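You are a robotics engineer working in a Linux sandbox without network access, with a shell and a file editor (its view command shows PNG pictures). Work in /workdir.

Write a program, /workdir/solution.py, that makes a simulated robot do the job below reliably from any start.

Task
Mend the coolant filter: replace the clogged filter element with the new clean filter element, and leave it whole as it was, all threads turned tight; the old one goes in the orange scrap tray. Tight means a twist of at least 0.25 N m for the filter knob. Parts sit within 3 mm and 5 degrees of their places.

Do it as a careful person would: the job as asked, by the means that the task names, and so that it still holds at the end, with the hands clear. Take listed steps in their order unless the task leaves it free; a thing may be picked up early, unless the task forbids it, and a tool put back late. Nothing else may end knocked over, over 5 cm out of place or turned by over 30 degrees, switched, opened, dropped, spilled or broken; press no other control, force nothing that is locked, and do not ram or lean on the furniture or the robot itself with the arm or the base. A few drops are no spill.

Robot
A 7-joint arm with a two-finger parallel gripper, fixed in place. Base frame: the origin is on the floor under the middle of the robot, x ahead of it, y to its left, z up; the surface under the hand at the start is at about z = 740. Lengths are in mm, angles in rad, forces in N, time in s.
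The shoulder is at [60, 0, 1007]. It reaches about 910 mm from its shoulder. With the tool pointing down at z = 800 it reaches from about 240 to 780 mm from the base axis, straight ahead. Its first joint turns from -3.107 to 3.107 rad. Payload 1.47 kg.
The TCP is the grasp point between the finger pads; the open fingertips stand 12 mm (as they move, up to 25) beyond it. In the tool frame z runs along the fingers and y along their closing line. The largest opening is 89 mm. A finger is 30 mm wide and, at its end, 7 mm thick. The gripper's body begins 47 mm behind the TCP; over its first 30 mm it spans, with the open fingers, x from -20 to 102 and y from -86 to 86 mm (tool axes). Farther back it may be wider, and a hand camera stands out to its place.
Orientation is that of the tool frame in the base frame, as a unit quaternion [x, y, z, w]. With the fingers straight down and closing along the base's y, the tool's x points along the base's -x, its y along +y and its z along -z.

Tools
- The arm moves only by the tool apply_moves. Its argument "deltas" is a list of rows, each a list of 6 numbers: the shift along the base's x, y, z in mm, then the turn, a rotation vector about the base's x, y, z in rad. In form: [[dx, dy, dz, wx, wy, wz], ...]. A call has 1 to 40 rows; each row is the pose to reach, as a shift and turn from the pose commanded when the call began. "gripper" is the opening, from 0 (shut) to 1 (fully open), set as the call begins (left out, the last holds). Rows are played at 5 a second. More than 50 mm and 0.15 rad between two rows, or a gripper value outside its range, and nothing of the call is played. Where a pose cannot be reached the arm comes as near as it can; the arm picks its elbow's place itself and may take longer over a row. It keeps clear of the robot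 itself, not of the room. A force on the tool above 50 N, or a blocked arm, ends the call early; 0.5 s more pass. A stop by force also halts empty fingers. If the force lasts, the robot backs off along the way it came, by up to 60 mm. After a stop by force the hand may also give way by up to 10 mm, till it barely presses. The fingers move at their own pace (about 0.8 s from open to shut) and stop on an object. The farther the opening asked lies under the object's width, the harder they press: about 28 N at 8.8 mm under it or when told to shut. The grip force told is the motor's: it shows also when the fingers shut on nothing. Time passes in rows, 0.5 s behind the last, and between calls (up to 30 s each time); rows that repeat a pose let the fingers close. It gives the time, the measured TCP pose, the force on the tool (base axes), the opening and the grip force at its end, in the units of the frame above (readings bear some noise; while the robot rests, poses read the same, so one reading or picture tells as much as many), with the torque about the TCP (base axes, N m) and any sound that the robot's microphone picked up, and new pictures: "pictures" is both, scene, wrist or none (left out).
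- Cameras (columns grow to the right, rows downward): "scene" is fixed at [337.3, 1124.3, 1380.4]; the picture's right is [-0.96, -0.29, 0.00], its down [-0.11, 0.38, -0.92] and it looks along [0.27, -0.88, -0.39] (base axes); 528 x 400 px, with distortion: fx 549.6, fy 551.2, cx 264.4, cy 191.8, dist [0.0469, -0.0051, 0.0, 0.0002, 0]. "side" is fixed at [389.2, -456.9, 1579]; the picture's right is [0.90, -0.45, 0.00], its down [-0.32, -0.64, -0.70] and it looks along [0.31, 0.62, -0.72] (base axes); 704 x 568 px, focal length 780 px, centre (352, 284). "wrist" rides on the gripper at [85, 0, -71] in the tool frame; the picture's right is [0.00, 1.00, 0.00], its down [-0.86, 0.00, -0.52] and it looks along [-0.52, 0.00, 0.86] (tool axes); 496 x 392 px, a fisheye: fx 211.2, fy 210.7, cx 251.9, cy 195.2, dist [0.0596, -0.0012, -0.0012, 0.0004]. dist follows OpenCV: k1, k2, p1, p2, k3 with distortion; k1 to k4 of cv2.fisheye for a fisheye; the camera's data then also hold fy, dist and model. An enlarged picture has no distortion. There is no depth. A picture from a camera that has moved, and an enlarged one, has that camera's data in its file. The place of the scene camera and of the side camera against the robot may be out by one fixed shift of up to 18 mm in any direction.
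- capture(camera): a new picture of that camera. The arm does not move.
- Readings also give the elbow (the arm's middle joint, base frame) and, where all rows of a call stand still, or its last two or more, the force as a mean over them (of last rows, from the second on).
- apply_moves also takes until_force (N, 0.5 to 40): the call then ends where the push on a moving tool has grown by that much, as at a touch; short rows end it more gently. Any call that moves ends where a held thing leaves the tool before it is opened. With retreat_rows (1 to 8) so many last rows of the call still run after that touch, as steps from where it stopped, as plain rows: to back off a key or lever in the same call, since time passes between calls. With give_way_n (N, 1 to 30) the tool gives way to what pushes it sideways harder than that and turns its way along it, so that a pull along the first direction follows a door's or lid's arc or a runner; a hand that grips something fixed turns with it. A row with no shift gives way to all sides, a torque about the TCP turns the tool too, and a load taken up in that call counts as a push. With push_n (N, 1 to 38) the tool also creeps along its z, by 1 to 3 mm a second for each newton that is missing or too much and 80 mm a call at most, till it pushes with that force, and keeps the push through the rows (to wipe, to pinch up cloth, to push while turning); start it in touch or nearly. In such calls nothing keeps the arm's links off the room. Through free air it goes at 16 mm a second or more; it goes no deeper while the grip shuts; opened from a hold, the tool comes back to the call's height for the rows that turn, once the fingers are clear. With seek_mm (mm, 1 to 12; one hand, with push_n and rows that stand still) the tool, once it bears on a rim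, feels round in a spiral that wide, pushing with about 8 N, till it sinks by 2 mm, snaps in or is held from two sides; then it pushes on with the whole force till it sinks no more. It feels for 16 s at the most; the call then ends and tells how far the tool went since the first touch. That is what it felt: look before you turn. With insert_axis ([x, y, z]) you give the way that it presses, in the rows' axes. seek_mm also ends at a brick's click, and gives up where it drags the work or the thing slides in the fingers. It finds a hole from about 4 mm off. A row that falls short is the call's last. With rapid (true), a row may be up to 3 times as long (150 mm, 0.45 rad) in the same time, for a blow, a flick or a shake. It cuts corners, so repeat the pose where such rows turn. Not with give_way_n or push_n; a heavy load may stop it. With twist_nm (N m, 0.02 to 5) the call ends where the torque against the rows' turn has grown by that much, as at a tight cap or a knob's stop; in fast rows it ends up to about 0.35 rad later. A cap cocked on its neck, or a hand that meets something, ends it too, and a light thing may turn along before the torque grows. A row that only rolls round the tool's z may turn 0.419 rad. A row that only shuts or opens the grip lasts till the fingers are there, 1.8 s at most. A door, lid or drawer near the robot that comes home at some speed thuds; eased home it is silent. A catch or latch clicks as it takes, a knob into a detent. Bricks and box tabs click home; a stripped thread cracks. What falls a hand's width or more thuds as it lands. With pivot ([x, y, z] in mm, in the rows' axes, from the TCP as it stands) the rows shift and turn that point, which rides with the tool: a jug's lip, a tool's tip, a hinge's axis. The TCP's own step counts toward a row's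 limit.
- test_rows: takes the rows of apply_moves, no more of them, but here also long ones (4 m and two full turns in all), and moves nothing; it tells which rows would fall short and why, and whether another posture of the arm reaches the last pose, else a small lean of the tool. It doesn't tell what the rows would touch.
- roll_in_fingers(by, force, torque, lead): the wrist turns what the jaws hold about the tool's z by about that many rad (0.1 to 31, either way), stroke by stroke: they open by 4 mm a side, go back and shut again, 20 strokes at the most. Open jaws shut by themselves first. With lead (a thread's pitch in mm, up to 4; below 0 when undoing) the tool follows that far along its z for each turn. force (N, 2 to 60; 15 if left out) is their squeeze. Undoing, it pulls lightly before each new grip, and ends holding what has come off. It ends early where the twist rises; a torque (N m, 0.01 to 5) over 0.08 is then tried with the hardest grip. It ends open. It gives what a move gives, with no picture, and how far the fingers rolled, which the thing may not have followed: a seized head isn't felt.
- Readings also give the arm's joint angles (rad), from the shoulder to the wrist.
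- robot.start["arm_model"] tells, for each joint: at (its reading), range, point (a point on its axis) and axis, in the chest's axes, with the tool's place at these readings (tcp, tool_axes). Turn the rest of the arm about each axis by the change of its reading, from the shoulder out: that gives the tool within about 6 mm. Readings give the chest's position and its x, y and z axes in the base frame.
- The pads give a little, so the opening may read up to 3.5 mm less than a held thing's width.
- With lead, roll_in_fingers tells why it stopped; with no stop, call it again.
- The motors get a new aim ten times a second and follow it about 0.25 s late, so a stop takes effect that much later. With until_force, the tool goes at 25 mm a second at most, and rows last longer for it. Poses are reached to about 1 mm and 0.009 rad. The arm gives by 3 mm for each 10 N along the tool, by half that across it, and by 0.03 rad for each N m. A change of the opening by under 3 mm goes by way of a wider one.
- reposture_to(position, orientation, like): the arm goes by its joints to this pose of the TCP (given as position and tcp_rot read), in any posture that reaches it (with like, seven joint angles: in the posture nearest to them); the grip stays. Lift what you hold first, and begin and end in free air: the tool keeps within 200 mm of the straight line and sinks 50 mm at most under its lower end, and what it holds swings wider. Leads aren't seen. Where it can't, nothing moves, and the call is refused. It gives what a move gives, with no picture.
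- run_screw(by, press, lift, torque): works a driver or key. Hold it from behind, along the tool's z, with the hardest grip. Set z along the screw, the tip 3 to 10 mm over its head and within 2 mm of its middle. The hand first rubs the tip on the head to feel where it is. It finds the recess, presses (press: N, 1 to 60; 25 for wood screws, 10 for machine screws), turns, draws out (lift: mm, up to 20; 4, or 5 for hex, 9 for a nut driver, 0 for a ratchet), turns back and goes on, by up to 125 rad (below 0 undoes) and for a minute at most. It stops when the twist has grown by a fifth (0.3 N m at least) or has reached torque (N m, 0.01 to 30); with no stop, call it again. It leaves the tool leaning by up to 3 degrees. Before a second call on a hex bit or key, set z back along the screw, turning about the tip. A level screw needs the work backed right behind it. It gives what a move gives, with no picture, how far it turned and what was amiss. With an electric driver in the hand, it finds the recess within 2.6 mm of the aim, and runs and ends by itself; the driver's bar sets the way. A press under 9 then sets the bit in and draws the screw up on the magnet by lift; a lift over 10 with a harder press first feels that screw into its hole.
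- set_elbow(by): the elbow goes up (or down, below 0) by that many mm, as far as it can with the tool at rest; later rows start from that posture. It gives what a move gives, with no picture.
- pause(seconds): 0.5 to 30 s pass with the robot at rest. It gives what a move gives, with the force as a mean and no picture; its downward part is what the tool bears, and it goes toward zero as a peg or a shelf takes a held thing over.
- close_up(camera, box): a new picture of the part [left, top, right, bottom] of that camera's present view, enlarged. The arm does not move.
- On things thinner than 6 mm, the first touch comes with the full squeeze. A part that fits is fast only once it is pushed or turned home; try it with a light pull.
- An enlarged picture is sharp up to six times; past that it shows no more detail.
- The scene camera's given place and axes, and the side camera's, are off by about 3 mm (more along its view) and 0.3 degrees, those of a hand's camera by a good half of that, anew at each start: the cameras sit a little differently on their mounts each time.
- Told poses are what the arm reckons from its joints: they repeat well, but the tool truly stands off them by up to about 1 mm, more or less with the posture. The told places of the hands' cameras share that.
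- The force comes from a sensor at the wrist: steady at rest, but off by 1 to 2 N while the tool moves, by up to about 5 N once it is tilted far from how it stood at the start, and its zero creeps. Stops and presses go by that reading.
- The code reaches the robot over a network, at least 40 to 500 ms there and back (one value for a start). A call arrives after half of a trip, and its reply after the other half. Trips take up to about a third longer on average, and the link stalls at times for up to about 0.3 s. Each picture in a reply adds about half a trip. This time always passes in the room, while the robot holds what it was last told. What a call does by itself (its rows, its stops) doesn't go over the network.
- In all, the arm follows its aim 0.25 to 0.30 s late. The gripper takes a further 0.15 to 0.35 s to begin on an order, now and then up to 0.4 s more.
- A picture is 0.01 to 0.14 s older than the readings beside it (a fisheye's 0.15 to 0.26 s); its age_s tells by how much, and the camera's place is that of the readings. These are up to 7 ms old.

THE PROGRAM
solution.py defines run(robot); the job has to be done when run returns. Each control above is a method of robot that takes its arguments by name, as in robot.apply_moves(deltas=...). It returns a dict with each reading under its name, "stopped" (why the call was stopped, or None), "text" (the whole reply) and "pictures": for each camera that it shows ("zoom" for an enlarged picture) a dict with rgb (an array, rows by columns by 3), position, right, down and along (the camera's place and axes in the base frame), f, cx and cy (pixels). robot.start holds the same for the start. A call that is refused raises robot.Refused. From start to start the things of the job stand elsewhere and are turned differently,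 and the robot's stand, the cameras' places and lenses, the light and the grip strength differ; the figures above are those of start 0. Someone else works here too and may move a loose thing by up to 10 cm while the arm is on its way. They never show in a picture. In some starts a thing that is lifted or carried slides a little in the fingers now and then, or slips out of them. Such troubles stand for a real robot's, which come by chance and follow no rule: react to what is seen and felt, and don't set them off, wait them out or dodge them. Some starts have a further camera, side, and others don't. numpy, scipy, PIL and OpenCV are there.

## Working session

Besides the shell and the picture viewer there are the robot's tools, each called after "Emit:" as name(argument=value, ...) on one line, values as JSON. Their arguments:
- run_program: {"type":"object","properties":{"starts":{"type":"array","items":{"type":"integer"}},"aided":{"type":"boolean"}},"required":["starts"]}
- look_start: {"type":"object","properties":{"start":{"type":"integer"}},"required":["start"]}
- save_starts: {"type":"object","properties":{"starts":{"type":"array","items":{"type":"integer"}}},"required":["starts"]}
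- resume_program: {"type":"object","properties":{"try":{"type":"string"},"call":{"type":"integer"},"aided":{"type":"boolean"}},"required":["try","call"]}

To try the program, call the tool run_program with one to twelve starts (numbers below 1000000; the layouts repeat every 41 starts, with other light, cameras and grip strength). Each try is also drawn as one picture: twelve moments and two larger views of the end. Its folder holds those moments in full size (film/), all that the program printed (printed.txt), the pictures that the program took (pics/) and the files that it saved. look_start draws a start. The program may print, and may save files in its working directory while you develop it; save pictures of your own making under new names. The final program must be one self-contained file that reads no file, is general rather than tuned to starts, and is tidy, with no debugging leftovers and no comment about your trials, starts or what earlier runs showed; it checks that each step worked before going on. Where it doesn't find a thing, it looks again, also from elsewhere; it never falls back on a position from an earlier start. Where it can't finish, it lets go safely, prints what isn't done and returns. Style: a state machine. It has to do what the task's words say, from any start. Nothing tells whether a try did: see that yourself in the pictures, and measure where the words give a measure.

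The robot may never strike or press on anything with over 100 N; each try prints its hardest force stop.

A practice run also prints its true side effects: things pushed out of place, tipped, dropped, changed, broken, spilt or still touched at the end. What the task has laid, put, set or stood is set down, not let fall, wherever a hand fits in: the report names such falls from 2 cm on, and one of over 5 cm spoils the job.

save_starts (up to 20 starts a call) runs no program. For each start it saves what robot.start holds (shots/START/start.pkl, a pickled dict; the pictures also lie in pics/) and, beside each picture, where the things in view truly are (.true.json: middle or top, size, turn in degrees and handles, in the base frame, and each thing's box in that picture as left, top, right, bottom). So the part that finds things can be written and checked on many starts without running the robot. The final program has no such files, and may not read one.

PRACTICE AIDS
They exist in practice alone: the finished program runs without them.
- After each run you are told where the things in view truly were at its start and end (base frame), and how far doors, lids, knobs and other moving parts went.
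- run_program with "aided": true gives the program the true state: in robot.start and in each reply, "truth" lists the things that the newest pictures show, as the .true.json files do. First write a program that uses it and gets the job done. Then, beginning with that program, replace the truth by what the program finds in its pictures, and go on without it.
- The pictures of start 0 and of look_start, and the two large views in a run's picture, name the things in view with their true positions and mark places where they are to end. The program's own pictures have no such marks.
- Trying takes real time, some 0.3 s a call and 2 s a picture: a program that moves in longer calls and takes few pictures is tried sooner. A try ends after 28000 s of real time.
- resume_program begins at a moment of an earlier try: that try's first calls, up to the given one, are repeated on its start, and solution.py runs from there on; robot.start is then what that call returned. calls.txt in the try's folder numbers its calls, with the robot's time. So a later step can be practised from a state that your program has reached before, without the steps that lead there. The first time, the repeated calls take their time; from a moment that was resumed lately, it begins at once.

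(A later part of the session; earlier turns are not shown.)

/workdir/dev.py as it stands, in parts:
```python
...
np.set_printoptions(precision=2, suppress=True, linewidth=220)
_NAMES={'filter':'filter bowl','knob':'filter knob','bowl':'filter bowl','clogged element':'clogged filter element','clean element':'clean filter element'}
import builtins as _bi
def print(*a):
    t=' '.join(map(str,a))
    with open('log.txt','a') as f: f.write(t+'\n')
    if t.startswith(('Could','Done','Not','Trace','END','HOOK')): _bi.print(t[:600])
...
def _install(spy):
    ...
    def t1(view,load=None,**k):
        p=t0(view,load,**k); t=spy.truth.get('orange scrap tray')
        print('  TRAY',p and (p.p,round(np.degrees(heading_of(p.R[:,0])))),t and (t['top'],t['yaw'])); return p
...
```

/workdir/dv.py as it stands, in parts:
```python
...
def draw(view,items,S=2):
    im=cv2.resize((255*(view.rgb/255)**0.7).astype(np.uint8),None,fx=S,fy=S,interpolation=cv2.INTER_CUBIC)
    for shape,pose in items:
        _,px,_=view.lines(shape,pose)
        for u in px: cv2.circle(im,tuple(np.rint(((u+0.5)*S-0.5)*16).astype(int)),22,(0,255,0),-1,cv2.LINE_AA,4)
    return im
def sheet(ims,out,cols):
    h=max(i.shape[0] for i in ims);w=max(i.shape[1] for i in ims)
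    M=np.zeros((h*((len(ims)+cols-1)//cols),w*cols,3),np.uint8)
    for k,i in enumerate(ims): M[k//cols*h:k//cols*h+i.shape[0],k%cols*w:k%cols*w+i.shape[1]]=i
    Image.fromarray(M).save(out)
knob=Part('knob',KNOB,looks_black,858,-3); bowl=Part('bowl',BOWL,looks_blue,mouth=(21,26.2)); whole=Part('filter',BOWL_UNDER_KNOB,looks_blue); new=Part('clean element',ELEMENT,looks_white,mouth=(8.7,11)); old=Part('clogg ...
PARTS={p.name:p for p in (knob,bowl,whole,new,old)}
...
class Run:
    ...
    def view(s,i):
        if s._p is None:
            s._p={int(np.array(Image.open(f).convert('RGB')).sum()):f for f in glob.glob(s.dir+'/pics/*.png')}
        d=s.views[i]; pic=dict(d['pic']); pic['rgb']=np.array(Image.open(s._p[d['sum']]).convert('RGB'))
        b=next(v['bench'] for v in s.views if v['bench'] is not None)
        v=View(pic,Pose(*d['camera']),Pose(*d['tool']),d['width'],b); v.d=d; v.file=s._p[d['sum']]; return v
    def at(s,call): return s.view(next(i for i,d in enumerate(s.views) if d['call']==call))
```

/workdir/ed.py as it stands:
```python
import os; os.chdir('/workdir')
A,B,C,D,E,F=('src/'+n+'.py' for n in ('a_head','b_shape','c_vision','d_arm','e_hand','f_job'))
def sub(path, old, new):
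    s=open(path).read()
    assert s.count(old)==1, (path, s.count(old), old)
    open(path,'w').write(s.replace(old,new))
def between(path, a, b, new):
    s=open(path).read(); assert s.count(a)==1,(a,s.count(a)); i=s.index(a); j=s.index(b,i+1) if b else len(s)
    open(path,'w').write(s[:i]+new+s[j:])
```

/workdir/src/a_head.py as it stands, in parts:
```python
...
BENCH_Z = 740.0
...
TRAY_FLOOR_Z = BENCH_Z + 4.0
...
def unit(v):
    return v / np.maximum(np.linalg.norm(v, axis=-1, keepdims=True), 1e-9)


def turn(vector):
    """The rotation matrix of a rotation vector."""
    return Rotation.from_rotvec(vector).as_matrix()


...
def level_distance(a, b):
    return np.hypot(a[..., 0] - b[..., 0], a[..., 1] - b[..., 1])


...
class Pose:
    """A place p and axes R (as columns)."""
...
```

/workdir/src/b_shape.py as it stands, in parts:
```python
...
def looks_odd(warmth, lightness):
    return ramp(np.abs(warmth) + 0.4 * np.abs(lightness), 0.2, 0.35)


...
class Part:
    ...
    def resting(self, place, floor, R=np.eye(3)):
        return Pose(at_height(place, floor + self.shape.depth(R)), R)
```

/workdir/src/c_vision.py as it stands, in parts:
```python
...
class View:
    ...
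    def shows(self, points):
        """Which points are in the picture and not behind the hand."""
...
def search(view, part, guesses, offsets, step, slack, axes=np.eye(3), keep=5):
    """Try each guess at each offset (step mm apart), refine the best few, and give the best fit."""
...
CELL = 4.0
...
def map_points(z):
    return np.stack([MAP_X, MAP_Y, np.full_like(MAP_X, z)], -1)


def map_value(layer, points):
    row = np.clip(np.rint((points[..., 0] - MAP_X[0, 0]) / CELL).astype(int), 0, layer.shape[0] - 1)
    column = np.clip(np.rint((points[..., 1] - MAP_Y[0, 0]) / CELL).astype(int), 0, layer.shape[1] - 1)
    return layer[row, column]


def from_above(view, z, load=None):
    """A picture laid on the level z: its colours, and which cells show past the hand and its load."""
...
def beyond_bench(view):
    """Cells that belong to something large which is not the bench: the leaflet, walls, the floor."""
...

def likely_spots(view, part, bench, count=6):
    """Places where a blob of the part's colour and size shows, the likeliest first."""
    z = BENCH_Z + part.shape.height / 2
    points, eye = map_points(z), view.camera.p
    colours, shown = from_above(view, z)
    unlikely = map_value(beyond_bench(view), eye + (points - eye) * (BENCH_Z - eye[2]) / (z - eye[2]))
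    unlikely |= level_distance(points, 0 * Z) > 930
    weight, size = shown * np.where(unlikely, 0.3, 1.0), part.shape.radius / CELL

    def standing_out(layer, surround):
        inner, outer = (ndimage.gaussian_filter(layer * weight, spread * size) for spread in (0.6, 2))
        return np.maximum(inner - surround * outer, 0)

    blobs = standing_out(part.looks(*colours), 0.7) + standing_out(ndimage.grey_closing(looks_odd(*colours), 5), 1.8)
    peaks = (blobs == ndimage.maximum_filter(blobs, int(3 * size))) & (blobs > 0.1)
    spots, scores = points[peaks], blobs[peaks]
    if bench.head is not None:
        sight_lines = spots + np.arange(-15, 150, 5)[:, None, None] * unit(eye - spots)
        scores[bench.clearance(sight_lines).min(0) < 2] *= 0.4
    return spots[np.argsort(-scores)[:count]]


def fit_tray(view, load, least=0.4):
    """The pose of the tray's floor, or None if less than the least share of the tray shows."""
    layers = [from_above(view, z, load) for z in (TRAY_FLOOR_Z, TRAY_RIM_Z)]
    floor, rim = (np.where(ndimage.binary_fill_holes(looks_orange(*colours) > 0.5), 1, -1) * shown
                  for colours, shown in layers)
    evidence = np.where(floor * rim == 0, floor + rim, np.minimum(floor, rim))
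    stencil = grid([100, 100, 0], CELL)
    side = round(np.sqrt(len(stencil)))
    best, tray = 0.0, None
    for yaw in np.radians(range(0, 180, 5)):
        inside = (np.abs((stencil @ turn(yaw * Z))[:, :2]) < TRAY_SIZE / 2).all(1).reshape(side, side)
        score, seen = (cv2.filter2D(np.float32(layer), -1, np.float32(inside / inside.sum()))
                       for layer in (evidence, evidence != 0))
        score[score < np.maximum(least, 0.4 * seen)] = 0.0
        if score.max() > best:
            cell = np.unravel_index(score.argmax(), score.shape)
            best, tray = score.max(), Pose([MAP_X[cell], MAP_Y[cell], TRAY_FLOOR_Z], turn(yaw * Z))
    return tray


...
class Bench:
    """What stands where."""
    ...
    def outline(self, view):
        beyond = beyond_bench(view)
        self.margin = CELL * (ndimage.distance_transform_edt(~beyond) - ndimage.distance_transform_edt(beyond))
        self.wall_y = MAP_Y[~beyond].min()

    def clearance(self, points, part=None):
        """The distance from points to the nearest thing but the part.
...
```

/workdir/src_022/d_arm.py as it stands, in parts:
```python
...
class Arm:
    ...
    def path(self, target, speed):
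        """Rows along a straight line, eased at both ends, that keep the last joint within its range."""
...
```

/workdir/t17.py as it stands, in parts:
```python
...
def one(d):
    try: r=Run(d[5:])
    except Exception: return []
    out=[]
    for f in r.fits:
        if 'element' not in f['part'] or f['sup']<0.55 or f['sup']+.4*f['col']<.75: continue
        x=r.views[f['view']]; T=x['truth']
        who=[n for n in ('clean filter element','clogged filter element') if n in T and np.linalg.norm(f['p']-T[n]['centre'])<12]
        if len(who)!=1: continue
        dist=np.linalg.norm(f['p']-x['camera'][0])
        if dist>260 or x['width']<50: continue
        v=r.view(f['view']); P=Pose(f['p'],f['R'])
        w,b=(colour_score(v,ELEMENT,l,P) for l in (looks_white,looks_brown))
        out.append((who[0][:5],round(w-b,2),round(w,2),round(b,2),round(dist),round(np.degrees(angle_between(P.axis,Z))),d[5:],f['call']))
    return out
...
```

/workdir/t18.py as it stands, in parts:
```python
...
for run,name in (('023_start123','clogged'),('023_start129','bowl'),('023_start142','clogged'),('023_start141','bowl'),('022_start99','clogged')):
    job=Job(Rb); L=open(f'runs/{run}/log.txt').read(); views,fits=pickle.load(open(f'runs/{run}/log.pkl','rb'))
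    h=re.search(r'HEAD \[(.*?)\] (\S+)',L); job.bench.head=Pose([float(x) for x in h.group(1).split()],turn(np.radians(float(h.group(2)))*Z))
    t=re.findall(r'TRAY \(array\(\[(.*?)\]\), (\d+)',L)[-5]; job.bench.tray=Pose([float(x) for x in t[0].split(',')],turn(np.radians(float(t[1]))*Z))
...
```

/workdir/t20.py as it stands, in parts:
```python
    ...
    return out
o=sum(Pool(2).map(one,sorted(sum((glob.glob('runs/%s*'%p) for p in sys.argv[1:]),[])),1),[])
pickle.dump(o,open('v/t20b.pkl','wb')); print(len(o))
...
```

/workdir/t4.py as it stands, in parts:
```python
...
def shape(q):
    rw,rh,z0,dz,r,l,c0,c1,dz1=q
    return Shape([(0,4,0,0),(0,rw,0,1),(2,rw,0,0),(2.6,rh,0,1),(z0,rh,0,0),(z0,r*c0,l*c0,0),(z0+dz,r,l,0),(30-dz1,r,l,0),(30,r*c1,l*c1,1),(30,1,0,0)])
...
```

View /workdir/v/s.png

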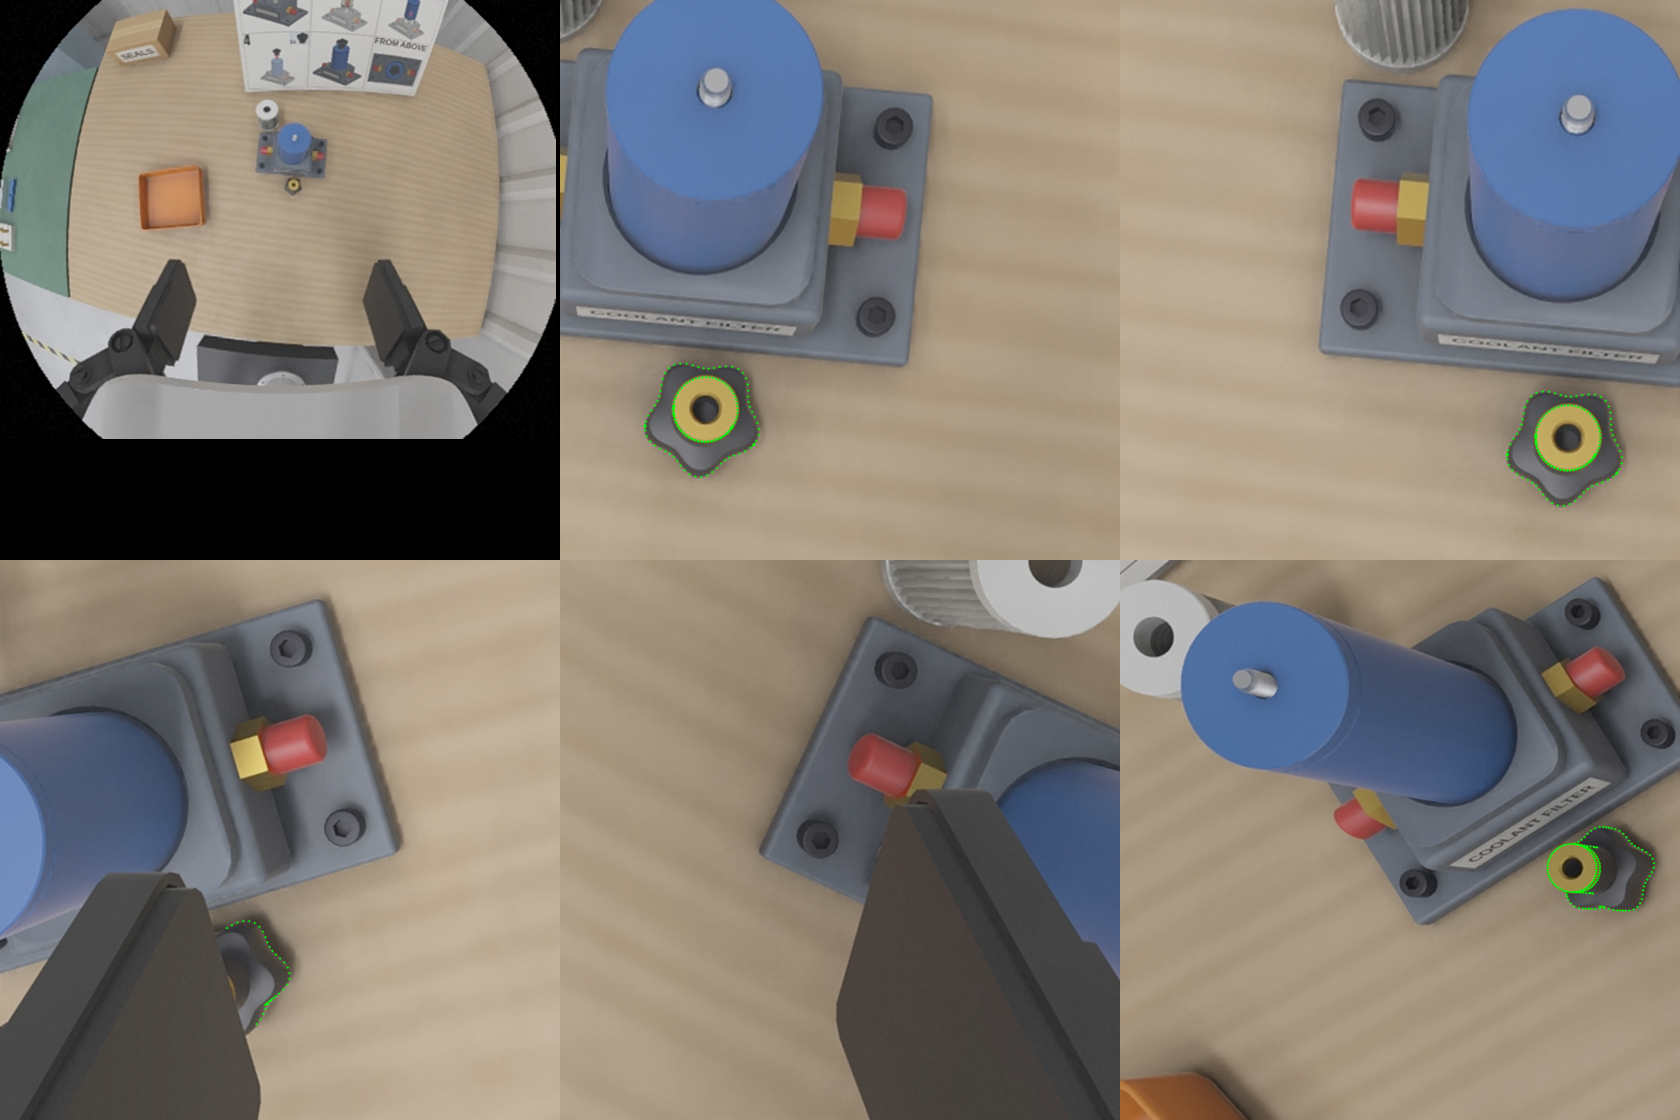

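```bash
cd /workdir && cp -r src src_025 && cat > e1.py <<'E'
from ed import *
between(C,"    weight, size = shown * np.where(unlikely","def fit_tray(",'''    likeness, oddness = part.looks(*colours), ndimage.grey_closing(looks_odd(*colours), 5)
    if bench.head is not None:
        cells = shown & ~unlikely & (likeness + oddness > 0.2)
        sight_lines = points[cells] + np.arange(-40, 150, 6)[:, None, None] * unit(eye - points[cells])
        unlikely[cells] = bench.clearance(sight_lines).min(0) < 3
    weight, size = shown * np.where(unlikely, 0.3, 1.0), part.shape.radius / CELL

    def standing_out(layer, surround):
        inner, outer = (ndimage.gaussian_filter(layer * weight, spread * size) for spread in (0.6, 2))
        return np.maximum(inner - surround * outer, 0)

    blobs = standing_out(likeness, 0.7) + standing_out(oddness, 1.8)
    peaks = (blobs == ndimage.maximum_filter(blobs, int(3 * size))) & (blobs > 0.06)
    return points[peaks][np.argsort(-blobs[peaks])[:count]]


''')
E
python3 e1.py && cat > t24.py <<'E'
from dv import *
import sys,re,time
from multiprocessing import Pool
s=open('src_025/c_vision.py').read(); exec(s[s.index('def likely_spots'):s.index('def fit_tray')].replace('def likely_spots','def old_spots'))
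N={'knob':'filter knob','bowl':'filter bowl','clogged element':'clogged filter element','clean element':'clean filter element'}
def one(d):
    try: r=Run(d[5:]); L=open(d+'/log.txt').read(); h=re.search(r'HEAD \[(.*?)\] (\S+)',L); h.group(1)
    except Exception: return []
    out=[]; b=Bench([knob,bowl,new,old]); b.outline(r.view(0))
    b.head=Pose([float(x) for x in h.group(1).split()],turn(np.radians(float(h.group(2)))*Z))
    for i,x in enumerate(r.views):
        if x['pic'].get('model')!='fisheye' or x['camera'][0][2]<1120 or len(out)>11: continue
        f=[f for f in r.fits if f['view']==i+1]
        if not f or f[0]['part']=='filter' or f[0]['call']!=x['call']+1 or not f[0]['truth']: continue
        part=PARTS[f[0]['part']]; T=np.array(f[0]['truth']['centre']); v=r.view(i)
        if not v.shows(T[None])[0]: continue
        t=x['truth']['orange scrap tray']; b.tray=Pose(t['top'],turn(np.radians(t['yaw']+90)*Z))
        for p in b.parts:
            g=[g for g in r.fits if g['part']==p.name and g['call']<x['call'] and g['truth'] and np.linalg.norm(g['p']-x['truth'][N[p.name]]['centre'])<10]
            p.pose=Pose(g[-1]['p'],g[-1]['R']) if g else (p.resting(b.head.p,p.seat) if p is not new else None)
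        part.pose=None; ranks=[]
        for fn in (old_spots,likely_spots):
            c=time.time(); S=fn(v,part,b); c=time.time()-c; e=v.camera.p
            miss=[np.linalg.norm(e+(s-e)*(T[2]-e[2])/(s[2]-e[2])-T) for s in S]
            ranks.append(next((k for k,m in enumerate(miss) if m<30),9))
        out.append((*ranks,part.name,d[5:],x['call'],int(level_distance(T,b.head.p)),int(T[2]),round(c,1)))
    return out
o=sum(Pool(2).map(one,sorted(sum((glob.glob('runs/%s*'%p) for p in sys.argv[1:]),[])),1),[])
for k in (0,1): print(np.bincount([e[k] for e in o]))
print(*[e for e in o if 9 in e[:2]],sep='\n')
E
time timeout 570 python3 t24.py 019 020 021 024 025
```

```text
[287   4   5   2   5   6   0   0   0  61]
[283   1   2   3   0   3   0   0   0  78]
(9, 9, 'clean element', '019_start1', 131, 32, 817, 0.2)
(9, 9, 'clean element', '019_start1', 140, 32, 817, 0.2)
(9, 9, 'clean element', '019_start1', 152, 32, 817, 0.2)
(9, 9, 'clean element', '019_start1', 161, 32, 817, 0.2)
(9, 9, 'clean element', '019_start1', 170, 32, 817, 0.2)
(9, 9, 'clean element', '019_start15', 142, 0, 811, 0.3)
(9, 9, 'clean element', '019_start15', 151, 0, 811, 0.2)
(5, 9, 'clean element', '019_start15', 160, 0, 811, 0.3)
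(9, 9, 'clean element', '019_start59', 159, 1, 811, 0.2)
(3, 9, 'clogged element', '019_start6', 103, 0, 811, 0.2)
(9, 9, 'clean element', '020_start12', 124, 1, 811, 0.2)
(5, 9, 'clean element', '020_start12', 133, 1, 811, 0.2)
(0, 9, 'bowl', '020_start12', 163, 17, 868, 0.2)
(5, 9, 'clogged element', '020_start13', 107, 32, 817, 0.2)
(0, 9, 'bowl', '020_start19', 76, 0, 817, 0.2)
(0, 9, 'bowl', '020_start9', 76, 0, 817, 0.2)
(9, 9, 'clogged element', '020_start9', 361, 221, 766, 0.2)
(0, 9, 'clogged element', '020_start9', 388, 221, 766, 0.3)
(0, 9, 'bowl', '021_start82', 76, 2, 829, 0.2)
(9, 9, 'bowl', '021_start82', 85, 2, 829, 0.2)
(9, 9, 'bowl', '021_start82', 94, 2, 829, 0.2)
(9, 9, 'bowl', '021_start82', 102, 2, 829, 0.3)
(0, 9, 'bowl', '021_start82', 218, 0, 817, 0.2)
(0, 9, 'bowl', '021_start83', 177, 1, 817, 0.2)
(0, 9, 'bowl', '021_start85', 85, 1, 822, 0.2)
(0, 9, 'bowl', '021_start86', 78, 40, 864, 0.2)
(0, 9, 'bowl', '021_start89', 107, 0, 822, 0.2)
(9, 9, 'clogged element', '021_start92', 106, 0, 811, 0.2)
(9, 9, 'knob', '021_start93', 64, 473, 712, 0.2)
(9, 9, 'knob', '021_start93', 73, 254, 16, 0.2)
(9, 9, 'knob', '021_start93', 85, 254, 16, 0.2)
(9, 9, 'knob', '021_start93', 94, 254, 16, 0.2)
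(9, 9, 'knob', '021_start93', 103, 254, 16, 0.2)
(9, 9, 'knob', '021_start93', 114, 254, 16, 0.2)
(9, 9, 'knob', '021_start93', 123, 254, 16, 0.2)
(9, 9, 'knob', '021_start93', 132, 254, 16, 0.2)
(9, 9, 'knob', '021_start93', 141, 254, 16, 0.2)
(9, 9, 'knob', '021_start93', 149, 254, 16, 0.2)
(9, 9, 'knob', '021_start93', 158, 254, 16, 0.2)
(9, 9, 'bowl', '024_start130', 220, 289, 768, 0.2)
(9, 9, 'bowl', '024_start130', 251, 293, 768, 0.2)
(0, 9, 'bowl', '024_start130', 269, 293, 768, 0.3)
(0, 9, 'bowl', '025_start164', 90, 23, 868, 0.2)
(9, 9, 'bowl', '025_start164', 99, 23, 868, 0.2)
(0, 9, 'bowl', '025_start164', 107, 23, 868, 0.3)
(0, 9, 'bowl', '025_start166', 156, 0, 817, 0.2)
(9, 0, 'knob', '025_start167', 65, 68, 755, 0.2)
(9, 0, 'knob', '025_start167', 92, 68, 755, 0.2)
(9, 0, 'knob', '025_start167', 101, 68, 755, 0.3)
(9, 0, 'knob', '025_start167', 114, 68, 755, 0.2)
(9, 0, 'knob', '025_start167', 134, 68, 755, 0.2)
(9, 0, 'knob', '025_start167', 163, 68, 755, 0.2)
(9, 0, 'knob', '025_start167', 172, 68, 755, 0.3)
(9, 0, 'knob', '025_start167', 185, 68, 755, 0.2)
(9, 0, 'knob', '025_start167', 212, 68, 755, 0.2)
(9, 0, 'knob', '025_start167', 221, 68, 755, 0.3)
(9, 0, 'knob', '025_start167', 234, 68, 755, 0.3)
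(4, 9, 'clogged element', '025_start169', 124, 1, 811, 0.2)
(9, 9, 'clean element', '025_start169', 178, 1, 811, 0.2)
(3, 9, 'clean element', '025_start169', 187, 1, 811, 0.2)
(0, 9, 'bowl', '025_start173', 160, 0, 817, 0.2)
(9, 9, 'bowl', '025_start173', 166, 0, 817, 0.2)
(0, 9, 'bowl', '025_start175', 90, 0, 829, 0.2)
(9, 9, 'bowl', '025_start175', 98, 0, 829, 0.2)
(9, 9, 'bowl', '025_start175', 114, 0, 829, 0.2)
(9, 9, 'clean element', '025_start175', 189, 1, 811, 0.3)
(9, 9, 'clean element', '025_start175', 198, 1, 811, 0.2)
(5, 9, 'clean element', '025_start175', 210, 1, 811, 0.3)
(9, 9, 'clean element', '025_start175', 218, 1, 811, 0.4)
(9, 9, 'clean element', '025_start175', 227, 1, 811, 0.2)
(5, 9, 'clean element', '025_start175', 236, 1, 811, 0.3)
(0, 9, 'bowl', '025_start177', 85, 1, 822, 0.2)
(0, 9, 'bowl', '025_start177', 93, 1, 822, 0.2)
(9, 9, 'clean element', '025_start177', 188, 0, 811, 0.2)
(2, 9, 'clean element', '025_start177', 197, 0, 811, 0.2)
(9, 9, 'clean element', '025_start179', 166, 1, 811, 0.3)
(9, 9, 'clean element', '025_start179', 175, 1, 811, 0.2)
(9, 9, 'clean element', '025_start179', 184, 1, 811, 0.3)
(9, 9, 'clean element', '025_start179', 193, 1, 811, 0.2)
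(9, 9, 'clean element', '025_start179', 202, 1, 811, 0.3)
(9, 9, 'clean element', '025_start179', 213, 1, 811, 0.3)
(9, 9, 'clean element', '025_start179', 222, 1, 811, 0.2)
(9, 9, 'clean element', '025_start179', 231, 1, 811, 0.3)
(9, 9, 'clean element', '025_start179', 240, 1, 811, 0.2)
(5, 9, 'clogged element', '025_start181', 101, 0, 811, 0.3)
(9, 9, 'clean element', '025_start181', 152, 0, 811, 0.2)
(4, 9, 'clean element', '025_start181', 161, 0, 811, 0.3)
(9, 0, 'bowl', '025_start182', 107, 41, 863, 0.3)
(0, 9, 'bowl', '025_start183', 77, 0, 817, 0.2)
(9, 5, 'clean element', '025_start183', 147, 0, 811, 0.2)
(9, 9, 'clean element', '025_start183', 156, 0, 811, 0.2)
real	1m49.479s
user	3m27.718s
sys	0m4.341s
```

```bash
cd /workdir && cat > e1.py <<'E'
from ed import *
sub(C,'''    return points[peaks][np.argsort(-blobs[peaks])[:count]]
''','''    spots = list(points[peaks][np.argsort(-blobs[peaks])[:count]])
    if bench.head is not None:
        spots.insert(1, part.resting(bench.head.p, part.seat).p)
    return spots
''')
sub(C,'''"""Places where a blob of the part's colour and size shows, the likeliest first."""''','''"""Where to look closely, the likeliest first: at blobs of the part's colour and size, and at the stud."""''')
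E
python3 e1.py && timeout 570 python3 t24.py 019 020 021 024 025 | grep -v 021_start93; python3 - <<'E'
import sys; sys.path.insert(0,'/workdir')
from dv import *
sheet([draw(Run(r).at(c),[],2)[::2,::2] for r,c in (('024_start130',220),('024_start130',251),('024_start130',269),('020_start9',361),('020_start9',388),('025_start164',99))],'/workdir/v/s.png',3)
E
```

```text
[287   4   5   2   5   6   0   0   0  61]
[283  63   1   0   0   0   1   0   0  22]
(9, 1, 'clean element', '019_start1', 131, 32, 817, 0.2)
(9, 9, 'clean element', '019_start1', 140, 32, 817, 0.2)
(9, 9, 'clean element', '019_start1', 152, 32, 817, 0.2)
(9, 1, 'clean element', '019_start1', 161, 32, 817, 0.2)
(9, 1, 'clean element', '019_start1', 170, 32, 817, 0.2)
(9, 1, 'clean element', '019_start15', 142, 0, 811, 0.3)
(9, 1, 'clean element', '019_start15', 151, 0, 811, 0.2)
(9, 1, 'clean element', '019_start59', 159, 1, 811, 0.2)
(9, 1, 'clean element', '020_start12', 124, 1, 811, 0.2)
(5, 9, 'clogged element', '020_start13', 107, 32, 817, 0.2)
(9, 9, 'clogged element', '020_start9', 361, 221, 766, 0.2)
(0, 9, 'clogged element', '020_start9', 388, 221, 766, 0.3)
(9, 1, 'bowl', '021_start82', 85, 2, 829, 0.2)
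(9, 1, 'bowl', '021_start82', 94, 2, 829, 0.2)
(9, 1, 'bowl', '021_start82', 102, 2, 829, 0.3)
(0, 9, 'bowl', '021_start86', 78, 40, 864, 0.2)
(9, 1, 'clogged element', '021_start92', 106, 0, 811, 0.2)
(9, 9, 'bowl', '024_start130', 220, 289, 768, 0.2)
(9, 9, 'bowl', '024_start130', 251, 293, 768, 0.2)
(0, 9, 'bowl', '024_start130', 269, 293, 768, 0.3)
(9, 9, 'bowl', '025_start164', 99, 23, 868, 0.2)
(0, 9, 'bowl', '025_start164', 107, 23, 868, 0.3)
(9, 0, 'knob', '025_start167', 65, 68, 755, 0.2)
(9, 0, 'knob', '025_start167', 92, 68, 755, 0.2)
(9, 0, 'knob', '025_start167', 101, 68, 755, 0.3)
(9, 0, 'knob', '025_start167', 114, 68, 755, 0.2)
(9, 0, 'knob', '025_start167', 134, 68, 755, 0.2)
(9, 0, 'knob', '025_start167', 163, 68, 755, 0.2)
(9, 0, 'knob', '025_start167', 172, 68, 755, 0.3)
(9, 0, 'knob', '025_start167', 185, 68, 755, 0.2)
(9, 0, 'knob', '025_start167', 212, 68, 755, 0.2)
(9, 0, 'knob', '025_start167', 221, 68, 755, 0.3)
(9, 0, 'knob', '025_start167', 234, 68, 755, 0.3)
(9, 1, 'clean element', '025_start169', 178, 1, 811, 0.2)
(9, 1, 'bowl', '025_start173', 166, 0, 817, 0.2)
(9, 1, 'bowl', '025_start175', 98, 0, 829, 0.2)
(9, 1, 'bowl', '025_start175', 114, 0, 829, 0.2)
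(9, 1, 'clean element', '025_start175', 189, 1, 811, 0.3)
(9, 1, 'clean element', '025_start175', 198, 1, 811, 0.2)
(9, 1, 'clean element', '025_start175', 218, 1, 811, 0.4)
(9, 1, 'clean element', '025_start175', 227, 1, 811, 0.2)
(9, 1, 'clean element', '025_start177', 188, 0, 811, 0.2)
(9, 1, 'clean element', '025_start179', 166, 1, 811, 0.3)
(9, 1, 'clean element', '025_start179', 175, 1, 811, 0.2)
(9, 1, 'clean element', '025_start179', 184, 1, 811, 0.3)
(9, 1, 'clean element', '025_start179', 193, 1, 811, 0.2)
(9, 1, 'clean element', '025_start179', 202, 1, 811, 0.3)
(9, 1, 'clean element', '025_start179', 213, 1, 811, 0.2)
(9, 1, 'clean element', '025_start179', 222, 1, 811, 0.2)
(9, 1, 'clean element', '025_start179', 231, 1, 811, 0.3)
(9, 1, 'clean element', '025_start179', 240, 1, 811, 0.2)
(9, 1, 'clean element', '025_start181', 152, 0, 811, 0.2)
(9, 0, 'bowl', '025_start182', 107, 41, 863, 0.3)
(9, 1, 'clean element', '025_start183', 147, 0, 811, 0.2)
(9, 1, 'clean element', '025_start183', 156, 0, 811, 0.2)
```

View /workdir/v/s.png

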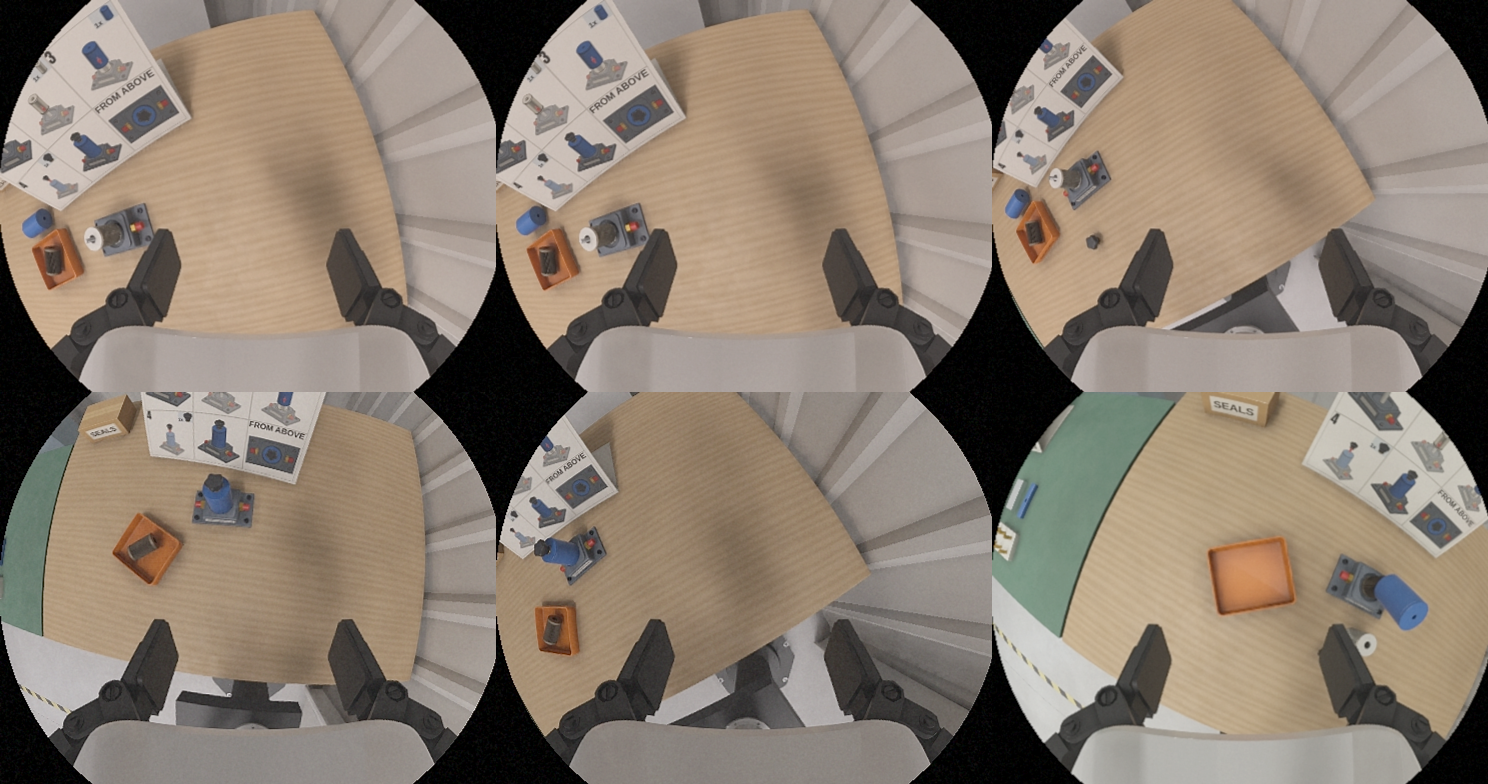

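```bash
cd /workdir && cat > e1.py <<'E'
from ed import *
between(C,"def likely_spots(","def fit_tray(",'''def likely_spots(view, part, bench, count=6):
    """Where to look closely, the likeliest first: at blobs of the part's colour and size, the stud and the tray."""
    z = BENCH_Z + part.shape.height / 2
    points, eye = map_points(z), view.camera.p
    colours, shown = from_above(view, z)
    likeness, oddness = part.looks(*colours), ndimage.grey_closing(looks_odd(*colours), 5)
    unlikely = map_value(beyond_bench(view), eye + (points - eye) * (BENCH_Z - eye[2]) / (z - eye[2]))
    weight = shown * np.where(unlikely | (level_distance(points, 0 * Z) > 930), 0.3, 1.0)
    if bench.head is not None:
        cells = (weight == 1) & (likeness + oddness > 0.2)
        sight_lines = points[cells] + np.arange(-40, 150, 6)[:, None, None] * unit(eye - points[cells])
        weight[cells] = np.where(bench.clearance(sight_lines).min(0) < 3, 0.5, 1.0)
    size = part.shape.radius / CELL

    def standing_out(layer, surround):
        inner, outer = (ndimage.gaussian_filter(layer * weight, spread * size) for spread in (0.6, 2))
        return np.maximum(inner - surround * outer, 0)

    blobs = standing_out(likeness, 0.7) + standing_out(oddness, 1.8)
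    peaks = (blobs == ndimage.maximum_filter(blobs, int(3 * size))) & (blobs > 0.06)
    spots = list(points[peaks][np.argsort(-blobs[peaks])[:count]])
    haunts = [part.resting(thing.p, floor).p
              for thing, floor in ((bench.head, part.seat), (bench.tray, TRAY_FLOOR_Z)) if thing is not None]
    return spots[:1] + haunts + spots[1:]


''')
E
python3 e1.py && timeout 570 python3 t24.py 019 020 021 024 025 | grep -v "021_start93\|^(9, [012],"
```

```text
[287   4   5   2   5   6   0   0   0  61]
[286  53   1   3   1   6   2   0   0  18]
(9, 9, 'clean element', '019_start1', 140, 32, 817, 0.3)
(9, 4, 'clean element', '019_start1', 152, 32, 817, 0.2)
(0, 9, 'bowl', '021_start86', 78, 40, 864, 0.3)
(9, 9, 'bowl', '024_start130', 220, 289, 768, 0.2)
(9, 9, 'bowl', '024_start130', 251, 293, 768, 0.2)
(0, 9, 'bowl', '024_start130', 269, 293, 768, 0.3)
(9, 9, 'bowl', '025_start164', 99, 23, 868, 0.2)
(0, 9, 'bowl', '025_start164', 107, 23, 868, 0.3)
(9, 5, 'knob', '025_start167', 65, 68, 755, 0.2)
(9, 5, 'knob', '025_start167', 114, 68, 755, 0.3)
(9, 5, 'knob', '025_start167', 134, 68, 755, 0.2)
(9, 6, 'knob', '025_start167', 185, 68, 755, 0.2)
(9, 6, 'knob', '025_start167', 234, 68, 755, 0.3)
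```

```bash
cd /workdir && sed -i 's/min(0) < 3, 0.5, 1.0)/min(0) < 3, 0.35, 1.0)/' src/c_vision.py && timeout 570 python3 t24.py 019 020 021 024 025 | grep -v "021_start93\|^(9, [012],"; ./build.sh dev.py h_any.py
```

```text
[287   4   5   2   5   6   0   0   0  61]
[284  63   1   1   0   0   0   3   0  18]
(9, 9, 'clean element', '019_start1', 140, 32, 817, 0.2)
(9, 7, 'clean element', '019_start1', 152, 32, 817, 0.2)
(0, 9, 'bowl', '021_start86', 78, 40, 864, 0.2)
(9, 9, 'bowl', '024_start130', 220, 289, 768, 0.2)
(9, 9, 'bowl', '024_start130', 251, 293, 768, 0.2)
(0, 9, 'bowl', '024_start130', 269, 293, 768, 0.3)
(9, 9, 'bowl', '025_start164', 99, 23, 868, 0.2)
(0, 9, 'bowl', '025_start164', 107, 23, 868, 0.3)
1763 solution.py
```

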